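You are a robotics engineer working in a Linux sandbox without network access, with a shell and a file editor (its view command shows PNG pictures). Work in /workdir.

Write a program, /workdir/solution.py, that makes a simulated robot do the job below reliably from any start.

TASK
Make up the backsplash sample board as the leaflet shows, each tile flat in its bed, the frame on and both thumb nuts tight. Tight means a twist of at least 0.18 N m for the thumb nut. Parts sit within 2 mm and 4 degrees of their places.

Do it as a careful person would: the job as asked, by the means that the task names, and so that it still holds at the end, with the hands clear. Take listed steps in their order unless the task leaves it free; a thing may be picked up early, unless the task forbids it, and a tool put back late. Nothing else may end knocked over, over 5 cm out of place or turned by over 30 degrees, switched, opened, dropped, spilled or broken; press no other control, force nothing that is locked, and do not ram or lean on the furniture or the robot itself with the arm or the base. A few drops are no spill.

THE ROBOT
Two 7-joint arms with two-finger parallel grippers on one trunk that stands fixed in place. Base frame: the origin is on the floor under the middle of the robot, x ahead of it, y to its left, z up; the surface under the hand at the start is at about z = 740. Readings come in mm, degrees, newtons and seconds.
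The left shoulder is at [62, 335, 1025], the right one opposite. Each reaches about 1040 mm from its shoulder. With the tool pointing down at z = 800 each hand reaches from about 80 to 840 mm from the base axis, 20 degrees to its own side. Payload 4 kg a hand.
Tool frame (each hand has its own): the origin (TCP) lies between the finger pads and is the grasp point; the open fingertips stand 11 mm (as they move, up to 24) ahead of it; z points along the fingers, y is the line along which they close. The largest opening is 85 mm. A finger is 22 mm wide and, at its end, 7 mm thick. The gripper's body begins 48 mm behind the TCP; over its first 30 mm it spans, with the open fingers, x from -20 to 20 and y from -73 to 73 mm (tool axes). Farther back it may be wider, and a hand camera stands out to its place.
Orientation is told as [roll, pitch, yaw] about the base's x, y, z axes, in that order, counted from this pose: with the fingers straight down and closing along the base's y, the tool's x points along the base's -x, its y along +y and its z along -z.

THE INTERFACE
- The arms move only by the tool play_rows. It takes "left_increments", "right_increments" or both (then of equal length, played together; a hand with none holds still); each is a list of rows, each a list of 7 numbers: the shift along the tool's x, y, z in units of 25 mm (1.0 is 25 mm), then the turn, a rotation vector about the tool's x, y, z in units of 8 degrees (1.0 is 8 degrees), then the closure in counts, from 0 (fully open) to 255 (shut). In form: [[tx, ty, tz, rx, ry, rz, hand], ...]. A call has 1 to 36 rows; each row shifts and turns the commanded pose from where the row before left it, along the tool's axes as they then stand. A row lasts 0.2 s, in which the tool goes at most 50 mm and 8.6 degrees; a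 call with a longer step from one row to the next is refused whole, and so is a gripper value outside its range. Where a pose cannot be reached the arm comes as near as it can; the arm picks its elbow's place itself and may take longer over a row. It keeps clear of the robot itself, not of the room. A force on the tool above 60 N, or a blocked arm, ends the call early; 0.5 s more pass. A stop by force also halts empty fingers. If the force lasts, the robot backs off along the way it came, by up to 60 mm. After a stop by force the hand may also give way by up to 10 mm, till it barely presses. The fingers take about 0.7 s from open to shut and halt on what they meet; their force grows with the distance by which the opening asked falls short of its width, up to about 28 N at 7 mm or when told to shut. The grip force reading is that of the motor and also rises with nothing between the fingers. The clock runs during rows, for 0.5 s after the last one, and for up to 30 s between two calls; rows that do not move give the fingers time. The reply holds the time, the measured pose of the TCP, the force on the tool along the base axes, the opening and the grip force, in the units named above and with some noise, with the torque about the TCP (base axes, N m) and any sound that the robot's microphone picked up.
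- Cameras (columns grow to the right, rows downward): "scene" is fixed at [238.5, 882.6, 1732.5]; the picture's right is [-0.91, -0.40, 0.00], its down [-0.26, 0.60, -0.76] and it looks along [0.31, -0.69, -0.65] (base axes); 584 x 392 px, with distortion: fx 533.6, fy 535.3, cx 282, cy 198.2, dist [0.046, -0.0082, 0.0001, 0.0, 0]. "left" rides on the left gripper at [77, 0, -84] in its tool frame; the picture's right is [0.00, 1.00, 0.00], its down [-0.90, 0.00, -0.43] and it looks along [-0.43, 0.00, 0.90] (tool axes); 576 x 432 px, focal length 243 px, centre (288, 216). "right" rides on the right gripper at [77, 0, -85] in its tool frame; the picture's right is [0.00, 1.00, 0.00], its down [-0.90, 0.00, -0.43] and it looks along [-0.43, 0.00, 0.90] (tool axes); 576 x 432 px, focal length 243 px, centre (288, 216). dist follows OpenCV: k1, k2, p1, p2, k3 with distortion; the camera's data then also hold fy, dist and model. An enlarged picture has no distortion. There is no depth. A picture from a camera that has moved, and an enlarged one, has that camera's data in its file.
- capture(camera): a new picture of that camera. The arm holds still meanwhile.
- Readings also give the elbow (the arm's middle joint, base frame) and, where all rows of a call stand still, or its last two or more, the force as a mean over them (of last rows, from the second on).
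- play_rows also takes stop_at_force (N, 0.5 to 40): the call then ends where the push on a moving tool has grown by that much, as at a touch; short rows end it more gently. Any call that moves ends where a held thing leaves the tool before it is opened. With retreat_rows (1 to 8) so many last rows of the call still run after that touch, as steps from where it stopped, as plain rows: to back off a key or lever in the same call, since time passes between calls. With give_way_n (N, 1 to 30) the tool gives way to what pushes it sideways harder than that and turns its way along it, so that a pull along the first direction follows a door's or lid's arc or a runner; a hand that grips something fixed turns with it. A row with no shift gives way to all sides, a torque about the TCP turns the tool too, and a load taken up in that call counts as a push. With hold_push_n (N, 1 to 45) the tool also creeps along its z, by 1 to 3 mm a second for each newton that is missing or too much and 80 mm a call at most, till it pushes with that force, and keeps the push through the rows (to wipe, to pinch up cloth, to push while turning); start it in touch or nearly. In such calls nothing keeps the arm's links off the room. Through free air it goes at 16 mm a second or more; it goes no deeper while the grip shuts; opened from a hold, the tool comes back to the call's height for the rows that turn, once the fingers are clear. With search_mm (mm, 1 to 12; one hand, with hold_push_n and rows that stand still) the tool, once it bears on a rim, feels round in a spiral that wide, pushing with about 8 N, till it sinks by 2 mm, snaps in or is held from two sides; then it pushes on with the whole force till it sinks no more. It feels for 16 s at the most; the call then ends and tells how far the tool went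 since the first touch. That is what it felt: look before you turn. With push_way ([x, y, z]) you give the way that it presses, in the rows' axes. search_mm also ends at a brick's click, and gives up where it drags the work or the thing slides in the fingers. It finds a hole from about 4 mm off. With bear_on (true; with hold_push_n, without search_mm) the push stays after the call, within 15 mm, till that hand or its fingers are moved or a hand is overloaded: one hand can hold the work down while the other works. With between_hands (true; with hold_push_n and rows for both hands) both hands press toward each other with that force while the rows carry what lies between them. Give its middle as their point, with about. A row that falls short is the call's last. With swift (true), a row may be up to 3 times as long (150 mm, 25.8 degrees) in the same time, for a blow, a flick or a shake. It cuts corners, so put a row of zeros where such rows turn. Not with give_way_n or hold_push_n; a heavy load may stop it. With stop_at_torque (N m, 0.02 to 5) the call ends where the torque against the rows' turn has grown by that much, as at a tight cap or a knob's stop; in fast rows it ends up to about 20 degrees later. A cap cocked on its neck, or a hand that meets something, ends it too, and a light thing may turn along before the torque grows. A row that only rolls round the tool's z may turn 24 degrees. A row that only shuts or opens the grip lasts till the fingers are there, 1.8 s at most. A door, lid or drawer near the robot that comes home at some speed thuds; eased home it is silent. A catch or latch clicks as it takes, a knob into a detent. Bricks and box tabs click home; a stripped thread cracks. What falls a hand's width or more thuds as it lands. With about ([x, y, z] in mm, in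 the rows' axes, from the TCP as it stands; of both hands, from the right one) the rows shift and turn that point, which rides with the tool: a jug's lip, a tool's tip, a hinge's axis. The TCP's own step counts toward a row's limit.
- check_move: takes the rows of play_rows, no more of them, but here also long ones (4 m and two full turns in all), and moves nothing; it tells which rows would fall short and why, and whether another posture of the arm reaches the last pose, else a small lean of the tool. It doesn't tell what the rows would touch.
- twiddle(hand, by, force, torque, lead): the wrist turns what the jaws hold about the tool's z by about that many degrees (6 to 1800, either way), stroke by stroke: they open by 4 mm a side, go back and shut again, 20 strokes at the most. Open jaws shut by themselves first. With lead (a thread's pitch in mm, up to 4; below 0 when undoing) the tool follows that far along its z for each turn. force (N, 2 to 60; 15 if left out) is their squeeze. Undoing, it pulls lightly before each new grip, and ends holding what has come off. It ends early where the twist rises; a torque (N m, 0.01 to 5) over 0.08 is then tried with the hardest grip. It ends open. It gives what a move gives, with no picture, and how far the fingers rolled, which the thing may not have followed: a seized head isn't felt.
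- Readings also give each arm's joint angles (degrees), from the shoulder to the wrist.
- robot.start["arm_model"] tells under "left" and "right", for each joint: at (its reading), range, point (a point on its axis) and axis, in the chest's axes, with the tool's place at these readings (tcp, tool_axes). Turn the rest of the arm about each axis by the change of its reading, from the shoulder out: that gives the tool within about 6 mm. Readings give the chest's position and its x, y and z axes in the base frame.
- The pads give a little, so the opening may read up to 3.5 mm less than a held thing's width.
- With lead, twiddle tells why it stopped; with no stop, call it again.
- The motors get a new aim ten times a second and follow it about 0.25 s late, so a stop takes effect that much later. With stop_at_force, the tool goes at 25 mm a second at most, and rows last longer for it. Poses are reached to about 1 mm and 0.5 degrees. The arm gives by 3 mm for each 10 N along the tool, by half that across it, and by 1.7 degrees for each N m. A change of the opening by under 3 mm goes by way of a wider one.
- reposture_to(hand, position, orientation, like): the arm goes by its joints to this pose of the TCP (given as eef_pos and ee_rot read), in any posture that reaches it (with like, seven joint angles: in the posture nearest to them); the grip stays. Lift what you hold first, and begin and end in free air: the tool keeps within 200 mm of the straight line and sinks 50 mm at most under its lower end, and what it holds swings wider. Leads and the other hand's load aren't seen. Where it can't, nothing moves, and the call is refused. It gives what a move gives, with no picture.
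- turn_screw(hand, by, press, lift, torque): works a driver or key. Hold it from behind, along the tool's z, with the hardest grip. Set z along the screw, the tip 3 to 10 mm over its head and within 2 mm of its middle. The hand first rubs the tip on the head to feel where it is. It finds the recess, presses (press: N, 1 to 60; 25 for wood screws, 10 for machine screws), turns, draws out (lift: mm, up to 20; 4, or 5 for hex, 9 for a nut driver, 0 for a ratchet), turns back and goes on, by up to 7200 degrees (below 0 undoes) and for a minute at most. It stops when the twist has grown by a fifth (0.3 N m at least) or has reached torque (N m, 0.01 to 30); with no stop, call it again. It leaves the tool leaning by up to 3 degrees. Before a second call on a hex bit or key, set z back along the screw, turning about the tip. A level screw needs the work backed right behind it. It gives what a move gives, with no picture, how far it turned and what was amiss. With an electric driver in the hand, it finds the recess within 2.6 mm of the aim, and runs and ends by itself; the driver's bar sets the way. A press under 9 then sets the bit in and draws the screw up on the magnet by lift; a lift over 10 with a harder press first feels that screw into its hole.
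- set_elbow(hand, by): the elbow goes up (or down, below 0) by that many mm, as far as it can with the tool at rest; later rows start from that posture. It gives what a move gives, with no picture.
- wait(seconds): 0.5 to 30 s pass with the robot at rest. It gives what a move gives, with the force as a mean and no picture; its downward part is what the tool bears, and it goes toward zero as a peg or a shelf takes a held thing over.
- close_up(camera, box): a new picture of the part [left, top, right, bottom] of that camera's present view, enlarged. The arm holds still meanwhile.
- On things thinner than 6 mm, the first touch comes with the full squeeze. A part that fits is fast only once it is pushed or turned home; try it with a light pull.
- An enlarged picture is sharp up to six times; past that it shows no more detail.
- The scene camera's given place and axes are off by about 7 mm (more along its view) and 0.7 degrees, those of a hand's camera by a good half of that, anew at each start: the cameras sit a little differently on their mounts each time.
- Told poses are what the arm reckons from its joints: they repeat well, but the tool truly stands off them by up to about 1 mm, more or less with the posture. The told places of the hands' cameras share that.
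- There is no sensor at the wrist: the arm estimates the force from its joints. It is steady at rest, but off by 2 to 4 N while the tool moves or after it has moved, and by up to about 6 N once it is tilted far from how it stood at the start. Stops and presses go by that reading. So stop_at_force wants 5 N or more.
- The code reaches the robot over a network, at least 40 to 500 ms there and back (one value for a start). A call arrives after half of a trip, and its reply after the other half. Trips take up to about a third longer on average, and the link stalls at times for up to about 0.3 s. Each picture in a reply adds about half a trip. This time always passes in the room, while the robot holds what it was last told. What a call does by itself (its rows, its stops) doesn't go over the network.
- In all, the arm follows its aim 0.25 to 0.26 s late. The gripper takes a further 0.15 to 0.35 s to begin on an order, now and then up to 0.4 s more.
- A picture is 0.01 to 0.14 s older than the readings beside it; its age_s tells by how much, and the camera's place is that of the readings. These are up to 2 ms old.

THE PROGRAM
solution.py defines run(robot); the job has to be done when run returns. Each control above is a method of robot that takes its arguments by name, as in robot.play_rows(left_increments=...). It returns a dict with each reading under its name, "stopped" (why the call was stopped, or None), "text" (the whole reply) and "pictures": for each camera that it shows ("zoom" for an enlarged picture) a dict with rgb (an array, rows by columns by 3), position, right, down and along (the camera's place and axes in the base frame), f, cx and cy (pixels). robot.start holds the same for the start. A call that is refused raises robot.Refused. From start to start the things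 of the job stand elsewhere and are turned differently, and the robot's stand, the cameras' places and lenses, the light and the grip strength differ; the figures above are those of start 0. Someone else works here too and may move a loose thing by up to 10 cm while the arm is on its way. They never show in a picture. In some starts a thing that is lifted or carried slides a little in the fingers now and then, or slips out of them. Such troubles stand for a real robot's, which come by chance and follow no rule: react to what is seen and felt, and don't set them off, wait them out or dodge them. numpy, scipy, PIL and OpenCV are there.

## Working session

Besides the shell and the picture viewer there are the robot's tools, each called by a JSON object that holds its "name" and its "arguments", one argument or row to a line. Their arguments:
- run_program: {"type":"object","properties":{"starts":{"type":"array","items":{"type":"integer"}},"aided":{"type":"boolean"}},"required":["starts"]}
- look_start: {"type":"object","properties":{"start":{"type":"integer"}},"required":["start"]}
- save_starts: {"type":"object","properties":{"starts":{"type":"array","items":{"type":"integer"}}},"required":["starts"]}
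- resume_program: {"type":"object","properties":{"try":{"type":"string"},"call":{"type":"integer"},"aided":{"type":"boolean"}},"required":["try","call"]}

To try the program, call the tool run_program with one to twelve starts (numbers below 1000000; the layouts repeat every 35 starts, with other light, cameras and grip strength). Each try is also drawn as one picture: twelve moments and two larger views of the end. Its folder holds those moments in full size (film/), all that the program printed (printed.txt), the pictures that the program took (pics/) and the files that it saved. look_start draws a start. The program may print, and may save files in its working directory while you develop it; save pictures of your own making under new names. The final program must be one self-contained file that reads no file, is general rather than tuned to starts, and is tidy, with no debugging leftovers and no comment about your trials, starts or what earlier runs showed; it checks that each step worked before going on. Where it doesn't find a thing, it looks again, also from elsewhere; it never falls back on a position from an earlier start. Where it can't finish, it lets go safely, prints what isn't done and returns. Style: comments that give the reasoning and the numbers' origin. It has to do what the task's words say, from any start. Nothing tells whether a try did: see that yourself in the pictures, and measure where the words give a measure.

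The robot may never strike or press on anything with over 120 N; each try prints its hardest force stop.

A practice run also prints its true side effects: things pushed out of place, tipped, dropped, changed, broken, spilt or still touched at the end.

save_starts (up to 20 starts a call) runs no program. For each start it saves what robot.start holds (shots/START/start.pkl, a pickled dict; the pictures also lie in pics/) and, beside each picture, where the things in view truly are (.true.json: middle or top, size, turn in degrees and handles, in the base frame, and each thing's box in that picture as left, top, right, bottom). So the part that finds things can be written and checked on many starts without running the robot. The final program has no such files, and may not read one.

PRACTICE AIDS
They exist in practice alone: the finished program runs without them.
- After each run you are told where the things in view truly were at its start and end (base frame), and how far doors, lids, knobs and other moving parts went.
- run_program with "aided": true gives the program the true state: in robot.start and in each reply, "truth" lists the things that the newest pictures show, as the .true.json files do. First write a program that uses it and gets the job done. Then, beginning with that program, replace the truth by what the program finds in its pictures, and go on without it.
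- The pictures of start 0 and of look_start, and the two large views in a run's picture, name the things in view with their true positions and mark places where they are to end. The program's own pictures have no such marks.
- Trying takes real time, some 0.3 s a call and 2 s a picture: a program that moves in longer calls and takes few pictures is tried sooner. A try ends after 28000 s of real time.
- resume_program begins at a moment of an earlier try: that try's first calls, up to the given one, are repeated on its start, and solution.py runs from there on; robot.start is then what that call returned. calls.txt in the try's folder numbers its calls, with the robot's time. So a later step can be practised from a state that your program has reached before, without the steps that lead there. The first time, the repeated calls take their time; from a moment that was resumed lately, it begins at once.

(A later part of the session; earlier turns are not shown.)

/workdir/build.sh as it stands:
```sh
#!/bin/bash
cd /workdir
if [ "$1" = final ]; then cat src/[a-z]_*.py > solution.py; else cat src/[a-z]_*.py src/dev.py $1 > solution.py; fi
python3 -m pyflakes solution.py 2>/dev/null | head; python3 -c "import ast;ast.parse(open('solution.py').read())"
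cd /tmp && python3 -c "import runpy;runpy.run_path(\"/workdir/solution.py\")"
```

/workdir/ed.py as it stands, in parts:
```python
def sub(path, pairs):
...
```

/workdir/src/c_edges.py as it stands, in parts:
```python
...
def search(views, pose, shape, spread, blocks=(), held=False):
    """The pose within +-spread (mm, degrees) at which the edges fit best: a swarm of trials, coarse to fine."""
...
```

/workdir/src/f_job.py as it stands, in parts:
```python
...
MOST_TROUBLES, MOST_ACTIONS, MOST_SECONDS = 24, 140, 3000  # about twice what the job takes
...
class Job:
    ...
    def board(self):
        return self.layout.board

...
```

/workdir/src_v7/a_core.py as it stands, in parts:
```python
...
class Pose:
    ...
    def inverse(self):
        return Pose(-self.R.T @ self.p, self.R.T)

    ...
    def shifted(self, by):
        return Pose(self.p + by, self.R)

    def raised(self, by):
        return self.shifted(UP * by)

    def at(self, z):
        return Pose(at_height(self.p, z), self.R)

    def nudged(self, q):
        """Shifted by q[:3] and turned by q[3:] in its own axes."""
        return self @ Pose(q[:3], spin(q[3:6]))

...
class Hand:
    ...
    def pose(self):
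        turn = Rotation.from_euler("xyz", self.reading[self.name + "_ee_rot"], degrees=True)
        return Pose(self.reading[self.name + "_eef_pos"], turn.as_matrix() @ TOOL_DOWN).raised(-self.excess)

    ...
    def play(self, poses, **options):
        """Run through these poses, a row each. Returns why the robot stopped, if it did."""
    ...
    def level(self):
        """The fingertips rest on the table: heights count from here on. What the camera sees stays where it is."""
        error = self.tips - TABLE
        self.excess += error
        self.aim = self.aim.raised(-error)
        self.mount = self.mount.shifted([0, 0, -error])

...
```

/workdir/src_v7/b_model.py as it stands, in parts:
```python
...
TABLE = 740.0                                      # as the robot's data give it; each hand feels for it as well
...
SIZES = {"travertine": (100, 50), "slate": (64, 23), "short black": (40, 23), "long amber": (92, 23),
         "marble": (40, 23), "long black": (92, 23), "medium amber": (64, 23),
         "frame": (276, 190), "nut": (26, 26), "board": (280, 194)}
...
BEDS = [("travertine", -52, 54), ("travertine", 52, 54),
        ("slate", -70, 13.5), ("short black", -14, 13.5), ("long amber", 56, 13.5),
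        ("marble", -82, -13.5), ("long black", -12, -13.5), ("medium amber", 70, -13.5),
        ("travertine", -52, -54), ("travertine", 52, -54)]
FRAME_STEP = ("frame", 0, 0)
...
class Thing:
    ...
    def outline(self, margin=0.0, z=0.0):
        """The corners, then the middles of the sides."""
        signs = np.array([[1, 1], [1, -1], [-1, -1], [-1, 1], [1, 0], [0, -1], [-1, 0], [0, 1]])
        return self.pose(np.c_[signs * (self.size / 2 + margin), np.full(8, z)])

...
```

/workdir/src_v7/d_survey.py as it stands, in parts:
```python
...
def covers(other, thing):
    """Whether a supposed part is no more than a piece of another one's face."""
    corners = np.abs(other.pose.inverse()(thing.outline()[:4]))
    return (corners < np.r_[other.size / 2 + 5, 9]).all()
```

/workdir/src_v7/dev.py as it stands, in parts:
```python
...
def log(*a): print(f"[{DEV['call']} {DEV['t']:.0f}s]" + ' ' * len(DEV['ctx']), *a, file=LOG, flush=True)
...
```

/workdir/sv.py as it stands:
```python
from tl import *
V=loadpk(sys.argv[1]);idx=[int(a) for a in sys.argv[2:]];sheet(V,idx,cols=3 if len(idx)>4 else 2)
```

```bash
cd /workdir; for s in 40 41 43 39 67; do echo == $s; grep -B5 -A3 TROUBLE runs/023_start$s/log.txt | cut -c1-170 | grep -v "found board"; done | head -130
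```

```text
== 40
[47 119s]   > survey
[61 147s]  > pick right travertine@[654, -178, 740]/96 [0.0, 0.0, 0.0] y0.0 t0.0
[64 159s]   fit travertine  [v17] 10 [13.5  12.09  0.51  0.05 -0.02 -5.03] s0.18 n15
[64 159s]   lean [v17] travertine@[654, -178, 740]/96 [639.0, -176.1, 744.8] y93.7 t14.5 s0.35 n20
[64 159s]   TROUBLE the travertine is not where it was seen
[64 159s] > let_go
[66 163s]  > survey
--
[287 523s]   fit board  [v54,v55] 6 [ 0.31  0.16  0.1  -0.04 -0.03 -0.03] s0.82 n248
[289 528s]   press -4.26
[290 529s]   fit short black  [v55] 6 [-0.01  0.06 -2.26 -0.5  -4.48  0.59] s0.91 n36
[290 529s]   fit short black  [v55] 6 [ 0.91  0.21  0.31 -0.51 -4.46  0.52] s0.91 n36
[292 533s]   press -4.36
[292 533s]   TROUBLE the short black's bed is empty
[292 533s] > let_go
[294 536s]  > survey
[300 544s]    lean [v56,v57] short black@[604, -4, 742]/8 [605.4, -4.4, 751.6] y3.6 t5.5 s0.86 n45
== 41
[97 206s]  > pick right travertine@[756, -362, 740]/76 [0.0, 0.0, 0.0] y0.0 t0.0
[101 213s]   fit travertine  [v23] 10 [ 0.95  2.3  -1.4   0.12 -0.08  2.  ] s0.80 n70
[109 225s] picked ground -0.2 o 50.0 held [ 0.   0.  22.7] j [-8.3, 71.9, -21.8, 36.7, 21.4, 74.0, 73.3]
[109 225s] > lay_tile right [travertine,52,54]
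[110 227s]  ! play_rows [754.1, -360.3, 786.3] 0.0 stopped in row 6 (right hand): the held thing left the tool; the commanded pose is now the measured one 
[110 227s]  TROUBLE the right arm stopped in row 6 (right hand): the held thing left the tool; the commanded pose is now the measured one
[110 227s] > let_go
[112 230s]  > survey
[118 240s]    lean [v24,v25] travertine@[754, -360, 742]/80 [754.5, -359.5, 739.2] y78.9 t5.6 s0.87 n97
--
[146 307s]  feel True 5.3
[148 311s] > slide right travertine@[842, -480, 753]/48 [-100.0, 0.0, 0.0]
[152 317s]  fit travertine  [v33] 10 [-6.36 -6.17 -1.81 -0.05 -0.04 -0.87] s1.00 n56
[152 317s]  lean [v33] travertine@[842, -480, 753]/48 [842.8, -489.3, 740.4] y46.9 t10.3 s0.80 n46
[155 325s]  feel False 0.0
[155 325s]  TROUBLE the fingers did not meet the travertine
[155 325s] > let_go
[157 328s]  > survey
[163 337s]    lean [v34,v35] travertine@[802, -390, 742]/88 [798.6, -396.7, 745.0] y78.9 t25.9 s0.39 n39
== 43
[146 309s]   press -0.12
[149 315s]   press 0.08
[151 318s]  > pick left slate@[570, -138, 740]/100 [0.0, 0.0, 0.0] y0.0 t0.0
[156 328s]   fit slate  [v30] 10 [-7.56  0.35 -0.05  0.    0.   -2.42] s0.03 n4
[156 328s]   lean [v30] slate@[570, -138, 740]/100 [570.7, -146.2, 738.5] y95.1 t9.2 s0.09 n5
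[156 328s]   TROUBLE the slate is not where it was seen
[156 328s] > let_go
[158 333s]  > survey
--
[544 1041s] > slide right travertine@[774, -154, 740]/0 [-40.0, -20.0, 0.0]
[550 1054s]  fit travertine  [v87] 10 [ 0.77  2.47 -0.39 -0.06 -0.36 -2.46] s1.00 n72
[553 1062s]  feel True 10.0
[557 1069s]  fit travertine  [v88] 10 [ 0.  0.  0.  0.  0. -0.] s0.00 n0
[557 1069s]  lean [v88] travertine@[734, -174, 740]/-2 [733.7, -155.0, 739.1] y0.2 t4.1 s0.41 n27
[557 1069s]  TROUBLE the travertine is not where it was seen
[557 1069s] > let_go
[559 1074s]  > survey
== 39
[315 512s]   press -0.36
[318 516s]   press -0.56
[320 519s]  > pick right long black@[554, -194, 740]/160 [0.0, 0.0, 0.0] y0.0 t0.0
[324 526s]   fit long black  [v63] 10 [11.45 -0.22  0.44  0.   -0.01 -1.16] s0.02 n1
[324 526s]   lean [v63] long black@[554, -194, 740]/160 [548.3, -194.0, 745.3] y166.4 t15.3 s0.09 n4
[324 526s]   TROUBLE the long black is not where it was seen
[324 526s] > let_go
[326 529s]  > survey
--
[572 1084s]   fit upturned  [v106] 10 [ 1.21 -1.73  2.37  0.01 -0.34  0.  ] s0.62 n32
[572 1084s]   lean [v106] nut@[654, 488, 736]/0 [655.7, 486.3, 743.0] y-0.0 t1.1 s0.69 n36
[577 1091s] picked ground 0.01 o 25.7 held [ 0.    0.   27.79] j [-14.1, 57.3, 1.5, 66.3, -1.3, 56.4, 15.6]
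[577 1091s] > put_nut left [nut,122.00,0]
[579 1096s]  ! play_rows [640.4, 333.5, 791.2] 0.0 stopped in row 11 (left hand): the held thing left the tool; the commanded pose is now the measured one 
[579 1096s]  TROUBLE the left arm stopped in row 11 (left hand): the held thing left the tool; the commanded pose is now the measured one
[579 1096s] > let_go
[582 1099s]  > survey
[588 1106s]   seek nut@[640, 334, 763]/-5 -> [651.1, 423.0, 743.3] y-0.0 t0.0 []
--
[607 1146s]   fit upturned  [v115] 10 [-0.63  0.45  3.29 -0.12 -0.34  0.  ] s0.54 n28
[607 1146s]   lean [v115] nut@[651, 423, 743]/-0 [651.6, 423.6, 744.9] y-0.0 t2.1 s0.62 n32
[611 1153s] picked ground 0.03 o 25.4 held [ 0.    0.   27.67] j [-11.7, 55.3, -5.1, 71.6, 5.2, 53.3, 5.6]
[611 1153s] > put_nut left [nut,122.00,0]
[613 1158s]  ! play_rows [627.0, 207.5, 809.0] 0.0 stopped in row 14 (left hand): the held thing left the tool; the commanded pose is now the measured one 
[613 1158s]  TROUBLE the left arm stopped in row 14 (left hand): the held thing left the tool; the commanded pose is now the measured one
[613 1158s] > let_go
[616 1161s]  > survey
[621 1168s]   seek nut@[627, 207, 781]/-8 -> [643.1, 295.7, 745.2] y0.0 t0.0 []
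== 67
[300 531s]   press -0.44
[303 534s] > transfer right marble@[694, -212, 740]/4 [590.0, -110.0, 740.0] y-0.7 t0.0
[303 534s]   > pick right marble@[694, -212, 740]/4 [0.0, 0.0, 0.0] y0.0 t0.0
[309 547s]    fit marble  [v51] 10 [0. 0. 0. 0. 0. 0.] s0.00 n0
[309 547s]    lean [v51] marble@[694, -212, 740]/4 [694.0, -212.0, 740.0] y4.0 t0.0 s0.00 n0
[309 547s]    TROUBLE the marble is not where it was seen
[309 547s] > let_go
[311 550s]  > survey
```

```bash
cd /workdir; sed -n '/^\[118 240s\]/,/^\[200 /p' runs/023_start41/log.txt | grep -v " lean " | cut -c1-330 | head -24; echo; sed -n '/^\[25[0-9] /,/^\[33[0-9] /p' runs/023_start40/log.txt | grep -v " lean " | cut -c1-170 | head -40; python3 sv.py 023_start40 52 53 54 55
```

```text
[118 240s]   seek travertine@[754, -360, 764]/78 -> [842.2, -479.9, 752.9] y47.8 t3.5 []
[130 271s] found board@[632, -74, 740]/-4 travertine@[842, -480, 753]/48 frame@[670, 162, 741]/2 travertine@[686, -524, 740]/84 travertine@[756, -362, 740]/80 long amber@[548, -354, 740]/76 medium amber@[732, -252, 740]/88 long black@[636, -228, 740]/24 short black@[818, -366, 740]/92 marble@[612, -528, 740]/24 nut@[524, 308, 73
[130 271s] > transfer right travertine@[686, -524, 740]/84 [650.0, -440.0, 740.0] y85.7 t0.0
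[130 271s]   > pick right travertine@[686, -524, 740]/84 [0.0, 0.0, 0.0] y0.0 t0.0
[135 289s]    fit travertine  [v32] 10 [ 0.26  1.7  -0.92  0.12 -0.05 -0.36] s0.96 n79
[143 301s]  picked ground 0.2 o 50.0 held [ 0.   0.  22.6] j [-25.6, 65.2, -22.4, 53.5, 22.6, 65.1, 89.6]
[146 307s]  feel True 5.3
[148 311s] > slide right travertine@[842, -480, 753]/48 [-100.0, 0.0, 0.0]
[152 317s]  fit travertine  [v33] 10 [-6.36 -6.17 -1.81 -0.05 -0.04 -0.87] s1.00 n56
[155 325s]  feel False 0.0
[155 325s]  TROUBLE the fingers did not meet the travertine
[155 325s] > let_go
[157 328s]  > survey
[163 337s]   seek travertine@[842, -489, 740]/47 -> None []
[175 366s] found board@[632, -72, 740]/-4 frame@[670, 164, 741]/2 travertine@[900, -532, 740]/44 travertine@[756, -360, 740]/80 travertine@[652, -442, 740]/84 long amber@[548, -352, 740]/80 medium amber@[732, -252, 740]/88 long black@[636, -228, 740]/24 short black@[818, -364, 740]/88 marble@[612, -528, 740]/24 nut@[524, 308, 73
[175 366s]  > pick right travertine@[756, -360, 740]/80 [0.0, 0.0, 0.0] y0.0 t0.0
[180 384s]   fit travertine  [v42] 10 [-0.46  1.81 -0.9   0.12 -0.06 -1.06] s0.88 n78
[185 394s] picked ground -0.1 o 50.0 held [ 0.   0.  22.4] j [-7.7, 71.4, -19.0, 37.3, 18.8, 73.2, 74.7]
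[185 394s] > lay_tile right [travertine,52,54]
[188 400s]  load v43 travertine [ 0.09 -0.43 -1.07  0.04 -0.08  0.12]
[191 402s]  fit board  [v44,v45] 8 [-0.59 -1.74 -1.07  0.2  -0.13  0.07] s0.74 n77
[202 414s]  settled [-0.67  0.17  0.49  0.24  0.18 -0.06]
[204 417s]  > check_tile [travertine,52,54]
[208 418s]   fit board  [v46,v47] 6 [ 0.47 -0.06 -0.66  0.29 -0.16 -0.01] s0.79 n186

[259 485s] picked ground 3.76 o 22.8 held [ 0.    0.   25.64] j [8.5, 53.0, -18.1, 80.0, 19.2, 49.9, 54.9]
[259 485s] > lay_tile right [short black,-14,13.50]
[262 491s]  load v49 short black [-0.98  0.13 -1.15  0.1  -0.03 -0.03]
[265 493s]  fit board  [v50,v51] 8 [-0.42 -0.07 -0.53  0.23 -0.03  0.05] s0.81 n156
[269 498s]  settled [-0.07  0.07  0.16 -0.   -0.07  0.16]
[271 501s]  > check_tile [short black,-14,13.50]
[275 503s]   fit board  [v52,v53] 6 [ 0.56 -0.1  -0.32 -0.1  -0.02 -0.03] s0.82 n250
[277 508s]   press -4.26
[278 509s]   fit short black  [v53] 6 [ 2.7   1.04  1.16  5.37  7.1  -0.49] s0.59 n38
[278 509s]   fit short black  [v53] 6 [ 0.82 -0.09  0.78 -0.75 -3.98  0.86] s0.91 n32
[278 509s]   > skim right short black [605.5, -4.0, 753.4] y2.9 t0.0 182.92
[280 512s]    feel False -0.9
[287 523s]   fit board  [v54,v55] 6 [ 0.31  0.16  0.1  -0.04 -0.03 -0.03] s0.82 n248
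[289 528s]   press -4.26
[290 529s]   fit short black  [v55] 6 [-0.01  0.06 -2.26 -0.5  -4.48  0.59] s0.91 n36
[290 529s]   fit short black  [v55] 6 [ 0.91  0.21  0.31 -0.51 -4.46  0.52] s0.91 n36
[292 533s]   press -4.36
[292 533s]   TROUBLE the short black's bed is empty
[292 533s] > let_go
[294 536s]  > survey
[300 544s]   seek short black@[606, -4, 754]/3 -> [605.4, -4.4, 751.6] y3.6 t5.5 []
[313 575s] found board@[620, -18, 740]/3 short black@[605, -4, 752]/4 frame@[686, 284, 741]/12 travertine@[830, -172, 740]/156 travertine@[674, -356, 740]/84 long amber@[
[313 575s]  > check_tile [short black,-14,13.50]
[316 586s]   fit board  [v64,v65] 6 [-1.16 -0.04 -0.62  0.08 -0.11 -0.29] s0.75 n205
[318 591s]   press -0.32
[321 596s]   press -0.42
[323 598s]  > pick right long amber@[532, -242, 740]/80 [0.0, 0.0, 0.0] y0.0 t0.0
[329 610s]   fit long amber  [v66] 10 [ 1.74  1.38 -1.69 -0.06  0.22  2.15] s1.00 n72
[334 618s] picked ground -0.04 o 22.8 held [ 0.    0.   25.64] j [-2.6, 46.3, -21.0, 98.9, 24.2, 39.4, 50.9]
```

View /workdir/pics/s.png

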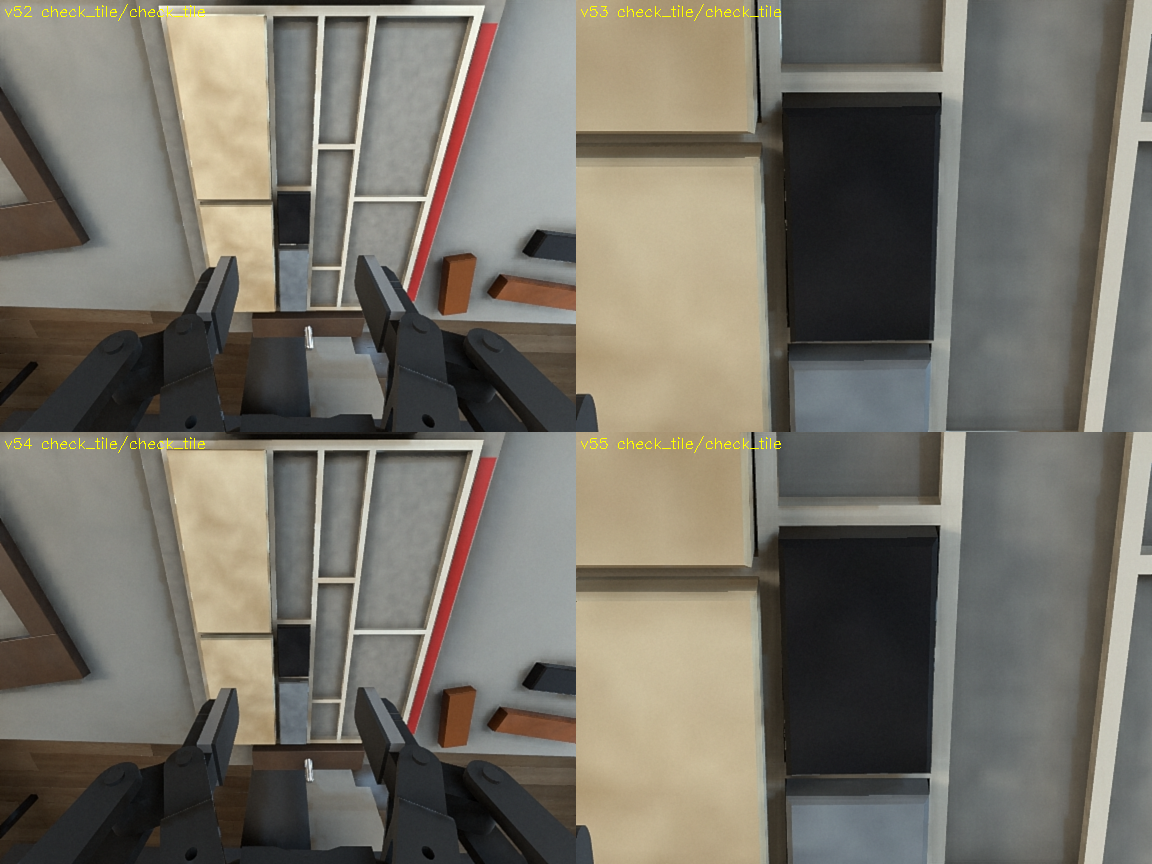

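```bash
cd /workdir; grep -h "picked ground" runs/02[023]_*/log.txt | awk '{for(i=1;i<=NF;i++) if($i=="ground") printf "%.1f\n", $(i+1)}' | sort -n | uniq -c | tr '\n' ';'; echo; grep -B8 "picked ground 3.76" runs/023_start40/log.txt | cut -c1-200;  python3 sv.py 023_start40 46 47 48 49
```

```text
      1 -1.6;      1 -1.5;      1 -1.4;      1 -1.3;      3 -1.2;      2 -1.1;      6 -1.0;      7 -0.9;     11 -0.8;     16 -0.7;     16 -0.6;     26 -0.5;     38 -0.4;     71 -0.3;     77 -0.2;     92 -0.1;     23 -0.0;     28 0.0;     65 0.1;     35 0.2;     33 0.3;     18 0.4;      8 0.5;      3 0.6;      6 0.7;      6 0.8;      3 0.9;      3 1.0;      2 1.1;      3 1.2;      1 1.3;      1 1.4;      2 1.7;      1 1.8;      2 2.1;      1 2.2;      2 2.3;      2 2.4;      1 2.5;      1 2.6;      1 3.7;      2 3.8;      1 15.1;
[223 438s]  fit board  [v44,v45] 8 [ 1.44  0.94 -0.66  0.21 -0.1   0.27] s0.70 n137
[231 446s]  settled [ 0.3  -0.19 -0.12  0.04 -0.09 -0.17]
[233 449s]  > check_tile [slate,-70,13.50]
[237 452s]   fit board  [v46,v47] 6 [ 0.1   0.19 -0.39  0.14 -0.08 -0.13] s0.74 n184
[239 457s]   press -0.46
[242 463s]   press -0.76
[244 465s]  > pick right short black@[596, -156, 740]/88 [0.0, 0.0, 0.0] y0.0 t0.0
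[248 472s]   fit short black  [v48] 10 [ 1.61  1.02 -1.33 -0.01 -0.2  -0.94] s1.00 n44
[259 485s] picked ground 3.76 o 22.8 held [ 0.    0.   25.64] j [8.5, 53.0, -18.1, 80.0, 19.2, 49.9, 54.9]
```

View /workdir/pics/s.png

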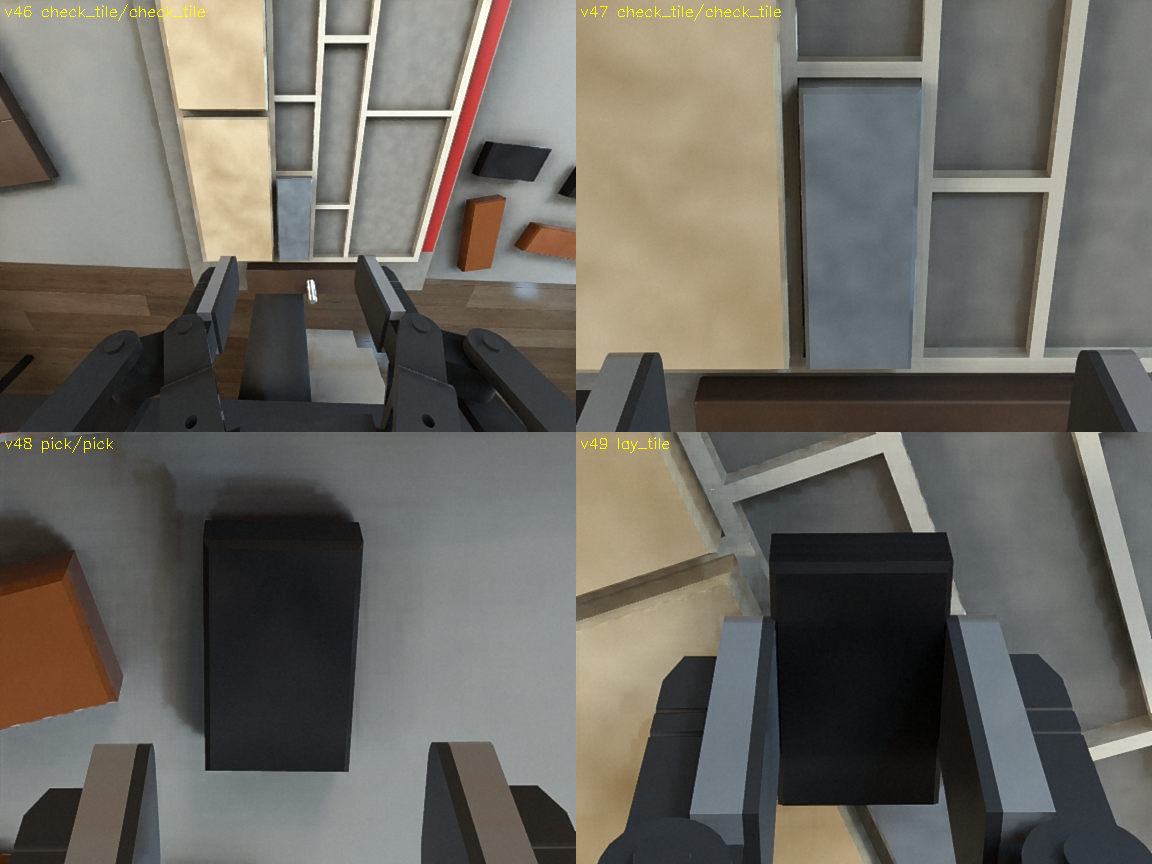

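```bash
cd /workdir; for d in runs/02[23]_*; do python3 - $d <<'EOF'
import sys,re
h=None;o={'left':[],'right':[]}
for l in open(sys.argv[1]+'/log.txt'):
    m=re.search(r'> pick (left|right)',l)
    if m: h=m[1]; c=int(l[1:].split()[0])
    m=re.search(r'picked ground (\S+)',l)
    if m: o[h].append(float(m[1]))
if max(map(abs,o['left']+o['right']))>1.05: print(sys.argv[1],o)
EOF
done; sed -n 247,260p runs/023_start40/calls.txt | tr '\n' ';'
```

```text
runs/022_start13 {'left': [0.07, -0.18, -0.08, -0.05, 0.11], 'right': [2.33, 2.13, 2.13, 1.73, 1.83, 2.33, 2.43, 1.73, 2.4, 2.53, 2.57]}
runs/022_start29 {'left': [-1.13, -1.47, -1.37, -0.97, -1.27, -1.59, -0.91, -1.21], 'right': [-0.23, -0.47, -0.37, -0.27, -0.27, -0.37, -0.53, -0.37, -0.47, -0.07]}
runs/023_start40 {'left': [-0.37, -0.49, -0.11, -0.26], 'right': [-0.27, -0.07, 0.06, 3.76, -0.04, -0.08, -0.16, -0.06, -0.2, -0.4]}
runs/023_start43 {'left': [-0.62, -0.52, -0.67, -0.32, -0.17, -0.47, -0.47, -0.47, 0.4, -0.42, -0.32, -0.57, -0.49, -0.23, -0.23], 'right': [3.83, 0.23, 0.13, -0.07, 0.03]}
247 471.8 s play_rows;248 471.9 s close_up;249 473.6 s play_rows;250 474.4 s play_rows;251 475.2 s play_rows;252 476.2 s play_rows;253 477.0 s play_rows;254 479.6 s play_rows;255 481.0 s play_rows;256 481.9 s play_rows;257 482.7 s play_rows;258 483.5 s play_rows;259 484.7 s play_rows;260 486.8 s play_rows;
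```

```bash
cd /workdir; cat > /tmp/e9.py <<'EOF'
import sys; sys.path.insert(0,'/workdir')
from ed import sub
sub('/workdir/src/a_core.py', [
('''        error = self.tips - TABLE
        self.excess += error
''','''        if self.tips > TABLE + 1.2:
            # After a stop the hand may give way by some millimetres, so an early touch is repeated without a stop.
            self.play([self.aim.at(self.pose.p[2] - self.tips + TABLE)] * 2)
        error = self.tips - TABLE
        self.excess += error
''')])
sub('/workdir/src/d_survey.py', [
('''    """Whether a supposed part is no more than a piece of another one's face."""
    corners = np.abs(other.pose.inverse()(thing.outline()[:4]))
    return (corners < np.r_[other.size / 2 + 5, 9]).all()
''','''    """Whether a supposed part is no more than a piece of another one's face, or its twin seen at a wrong height."""
    corners = np.abs(other.pose.inverse()(thing.outline()[:4]))
    aside, above = (15, 40) if other.kind == thing.kind and other.on_table else (5, 9)
    return (corners < np.r_[other.size / 2 + aside, above]).all()
''')])
EOF
python3 /tmp/e9.py
cat > /tmp/x.py <<'EOF'
MOST_TROUBLES = 10; MOST_SECONDS = 2100
_hover = Job.hover; USED = set()
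def hover(j, h, step, height):
    first = step not in USED; USED.add(step); r = random.random()
    if first and step == FRAME_STEP and r < 0.3:
        j.board.pose = j.board.pose.nudged([random.choice([-1, 1]) * random.uniform(20, 40), 0, 0, 0, 0, 2]); log('INJECT belief')
    goal = _hover(j, h, step, height); X = j.board.pose.R[:, 0]; s = random.choice([-1, 1])
    if not first: return goal
    if step in BEDS and r < 0.25:
        d = s * random.choice([2, 3, 5, 8, 14, 27])
        if abs(step[1] + d) + SIZES[step[0]][0] / 2 > 107: d = -d
        log('INJECT offset', d); return goal.shifted(X * d).raised(8 if abs(d) > 3 else 0)
    if step == FRAME_STEP and 0.3 < r < 0.55: log('INJECT frame off'); return goal.shifted(X * s * 40)
    if step[0] == 'nut' and r < 0.12: log('INJECT nut off'); return goal.shifted(j.board.pose.R[:, 1] * s * 19)
    return goal
Job.hover = hover
EOF
./build.sh /tmp/x.py; awk 'length>120 {print FILENAME": "FNR": "length": "$0}' src/[a-f]_*.py; sed -n '/def check_tile/,/def frame_grip/p' src/f_job.py
```

```text
    def check_tile(self, step):
        """Look at the tile and press on both its ends; if it rides on a rib or a neighbour, coax it in."""
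        kind, lying = step[0], self.set_down.pose
        # At best the hand that is there already, but one that has felt the table's height.
        hands = self.layout.reaching(self.home(step).p)
        hand = min(hands, key=lambda hand: (not hand.excess, hand is not self.working))
        yaw = min(wrist_yaws(self.board.pose.yaw), key=lambda yaw: abs(yaw - yaw_and_lean(hand.aim.R)[0]))
        for attempt in range(8):
            stand = Pose(self.home(step).p + UP * 80, tool_axes(yaw))
            if hand is self.working and gap_xy(hand.aim.p, stand.p) < 50:
                hand.go(hand.aim.raised(15), step=15)
                hand.closure = counts(60)
                hand.go(stand, step=25)
            else:
                self.travel(hand, stand, opening=60)
            views = [hand.look(), hand.look(Thing(kind, self.home(step)).outline(16, THICK))]
            self.measure_board(hand, views, 6, part_blocks(kind, lying, 2))
            # One picture leaves a tile's height open by some millimetres, so touch decides.
            rises, home = self.feel_ends(hand, step, yaw), self.home(step)
            if MISSED < min(rises) and max(rises) < PROUD:
                return hand.go(hand.aim.raised(30), step=20)
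            if max(rises) <= MISSED:
                raise Trouble(f"the {kind}'s bed is empty")
            # A tile that has one end down lies off towards the other; by a finger's width if the finger missed it.
            downhill = home.R[:, 0] * np.sign(rises[1] - rises[0]) * (min(rises) < PROUD)
            if min(rises) <= MISSED:
                lying = home.shifted(-(FINGER_WIDTH + 2) * downhill)
            elif attempt % 2 == 0:
                self.skim(hand, kind, home, yaw)
                continue
            else:
                starts = (lying, home.raised(2), home.raised(2).shifted(-7 * downhill))
                fit = best_fit(locate(views[1:], start, SHAPES[kind], (6, 6, 5, 12, 7, 7)) for start in starts)
                if fit.support < 0.55:
                    raise Trouble(f"the {kind} is not at its bed")
                lying = fit.pose
            self.set_down.pose = lying
            if self.press(hand, lying([0, 0, THICK]), yaw + wrap(lying.yaw - yaw, 180)) < home.p[2] + THICK + MISSED:
                raise Trouble(f"the {kind} is not at its bed")
            # The arm lags 1 to 2 mm behind its aim against the friction, so the spiral is wider than the play.
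            # Downhill it goes twice that much too far, since the rib there stops the tile at its place.
            self.rub(hand, lying, home.shifted(4 * downhill), 2.3 + 0.25 * attempt)
            self.set_down.pose = lying = home
        raise Trouble(f"the {kind} does not go down in its bed")

    def frame_grip(self, frame, hand):
```

```bash
cd /workdir; ls runs | tail -2; ./build.sh /tmp/x.py; tail -18 solution.py | cut -c1-140; grep -n "give way by" solution.py; rm -rf src_v8; cp -r src src_v8
```

```text
023_start63
023_start67
    DEV['ctx'].append('lean'); f = _lean(views, thing, reach); DEV['ctx'].pop()
    log('lean', show(views), show(thing), P(f.pose), f's{f.support:.2f} n{f.count}'); return f
MOST_TROUBLES = 10; MOST_SECONDS = 2100
_hover = Job.hover; USED = set()
def hover(j, h, step, height):
    first = step not in USED; USED.add(step); r = random.random()
    if first and step == FRAME_STEP and r < 0.3:
        j.board.pose = j.board.pose.nudged([random.choice([-1, 1]) * random.uniform(20, 40), 0, 0, 0, 0, 2]); log('INJECT belief')
    goal = _hover(j, h, step, height); X = j.board.pose.R[:, 0]; s = random.choice([-1, 1])
    if not first: return goal
    if step in BEDS and r < 0.25:
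        d = s * random.choice([2, 3, 5, 8, 14, 27])
        if abs(step[1] + d) + SIZES[step[0]][0] / 2 > 107: d = -d
        log('INJECT offset', d); return goal.shifted(X * d).raised(8 if abs(d) > 3 else 0)
    if step == FRAME_STEP and 0.3 < r < 0.55: log('INJECT frame off'); return goal.shifted(X * s * 40)
    if step[0] == 'nut' and r < 0.12: log('INJECT nut off'); return goal.shifted(j.board.pose.R[:, 1] * s * 19)
    return goal
Job.hover = hover
286:            # After a stop the hand may give way by some millimetres, so an early touch is repeated without a stop.
```

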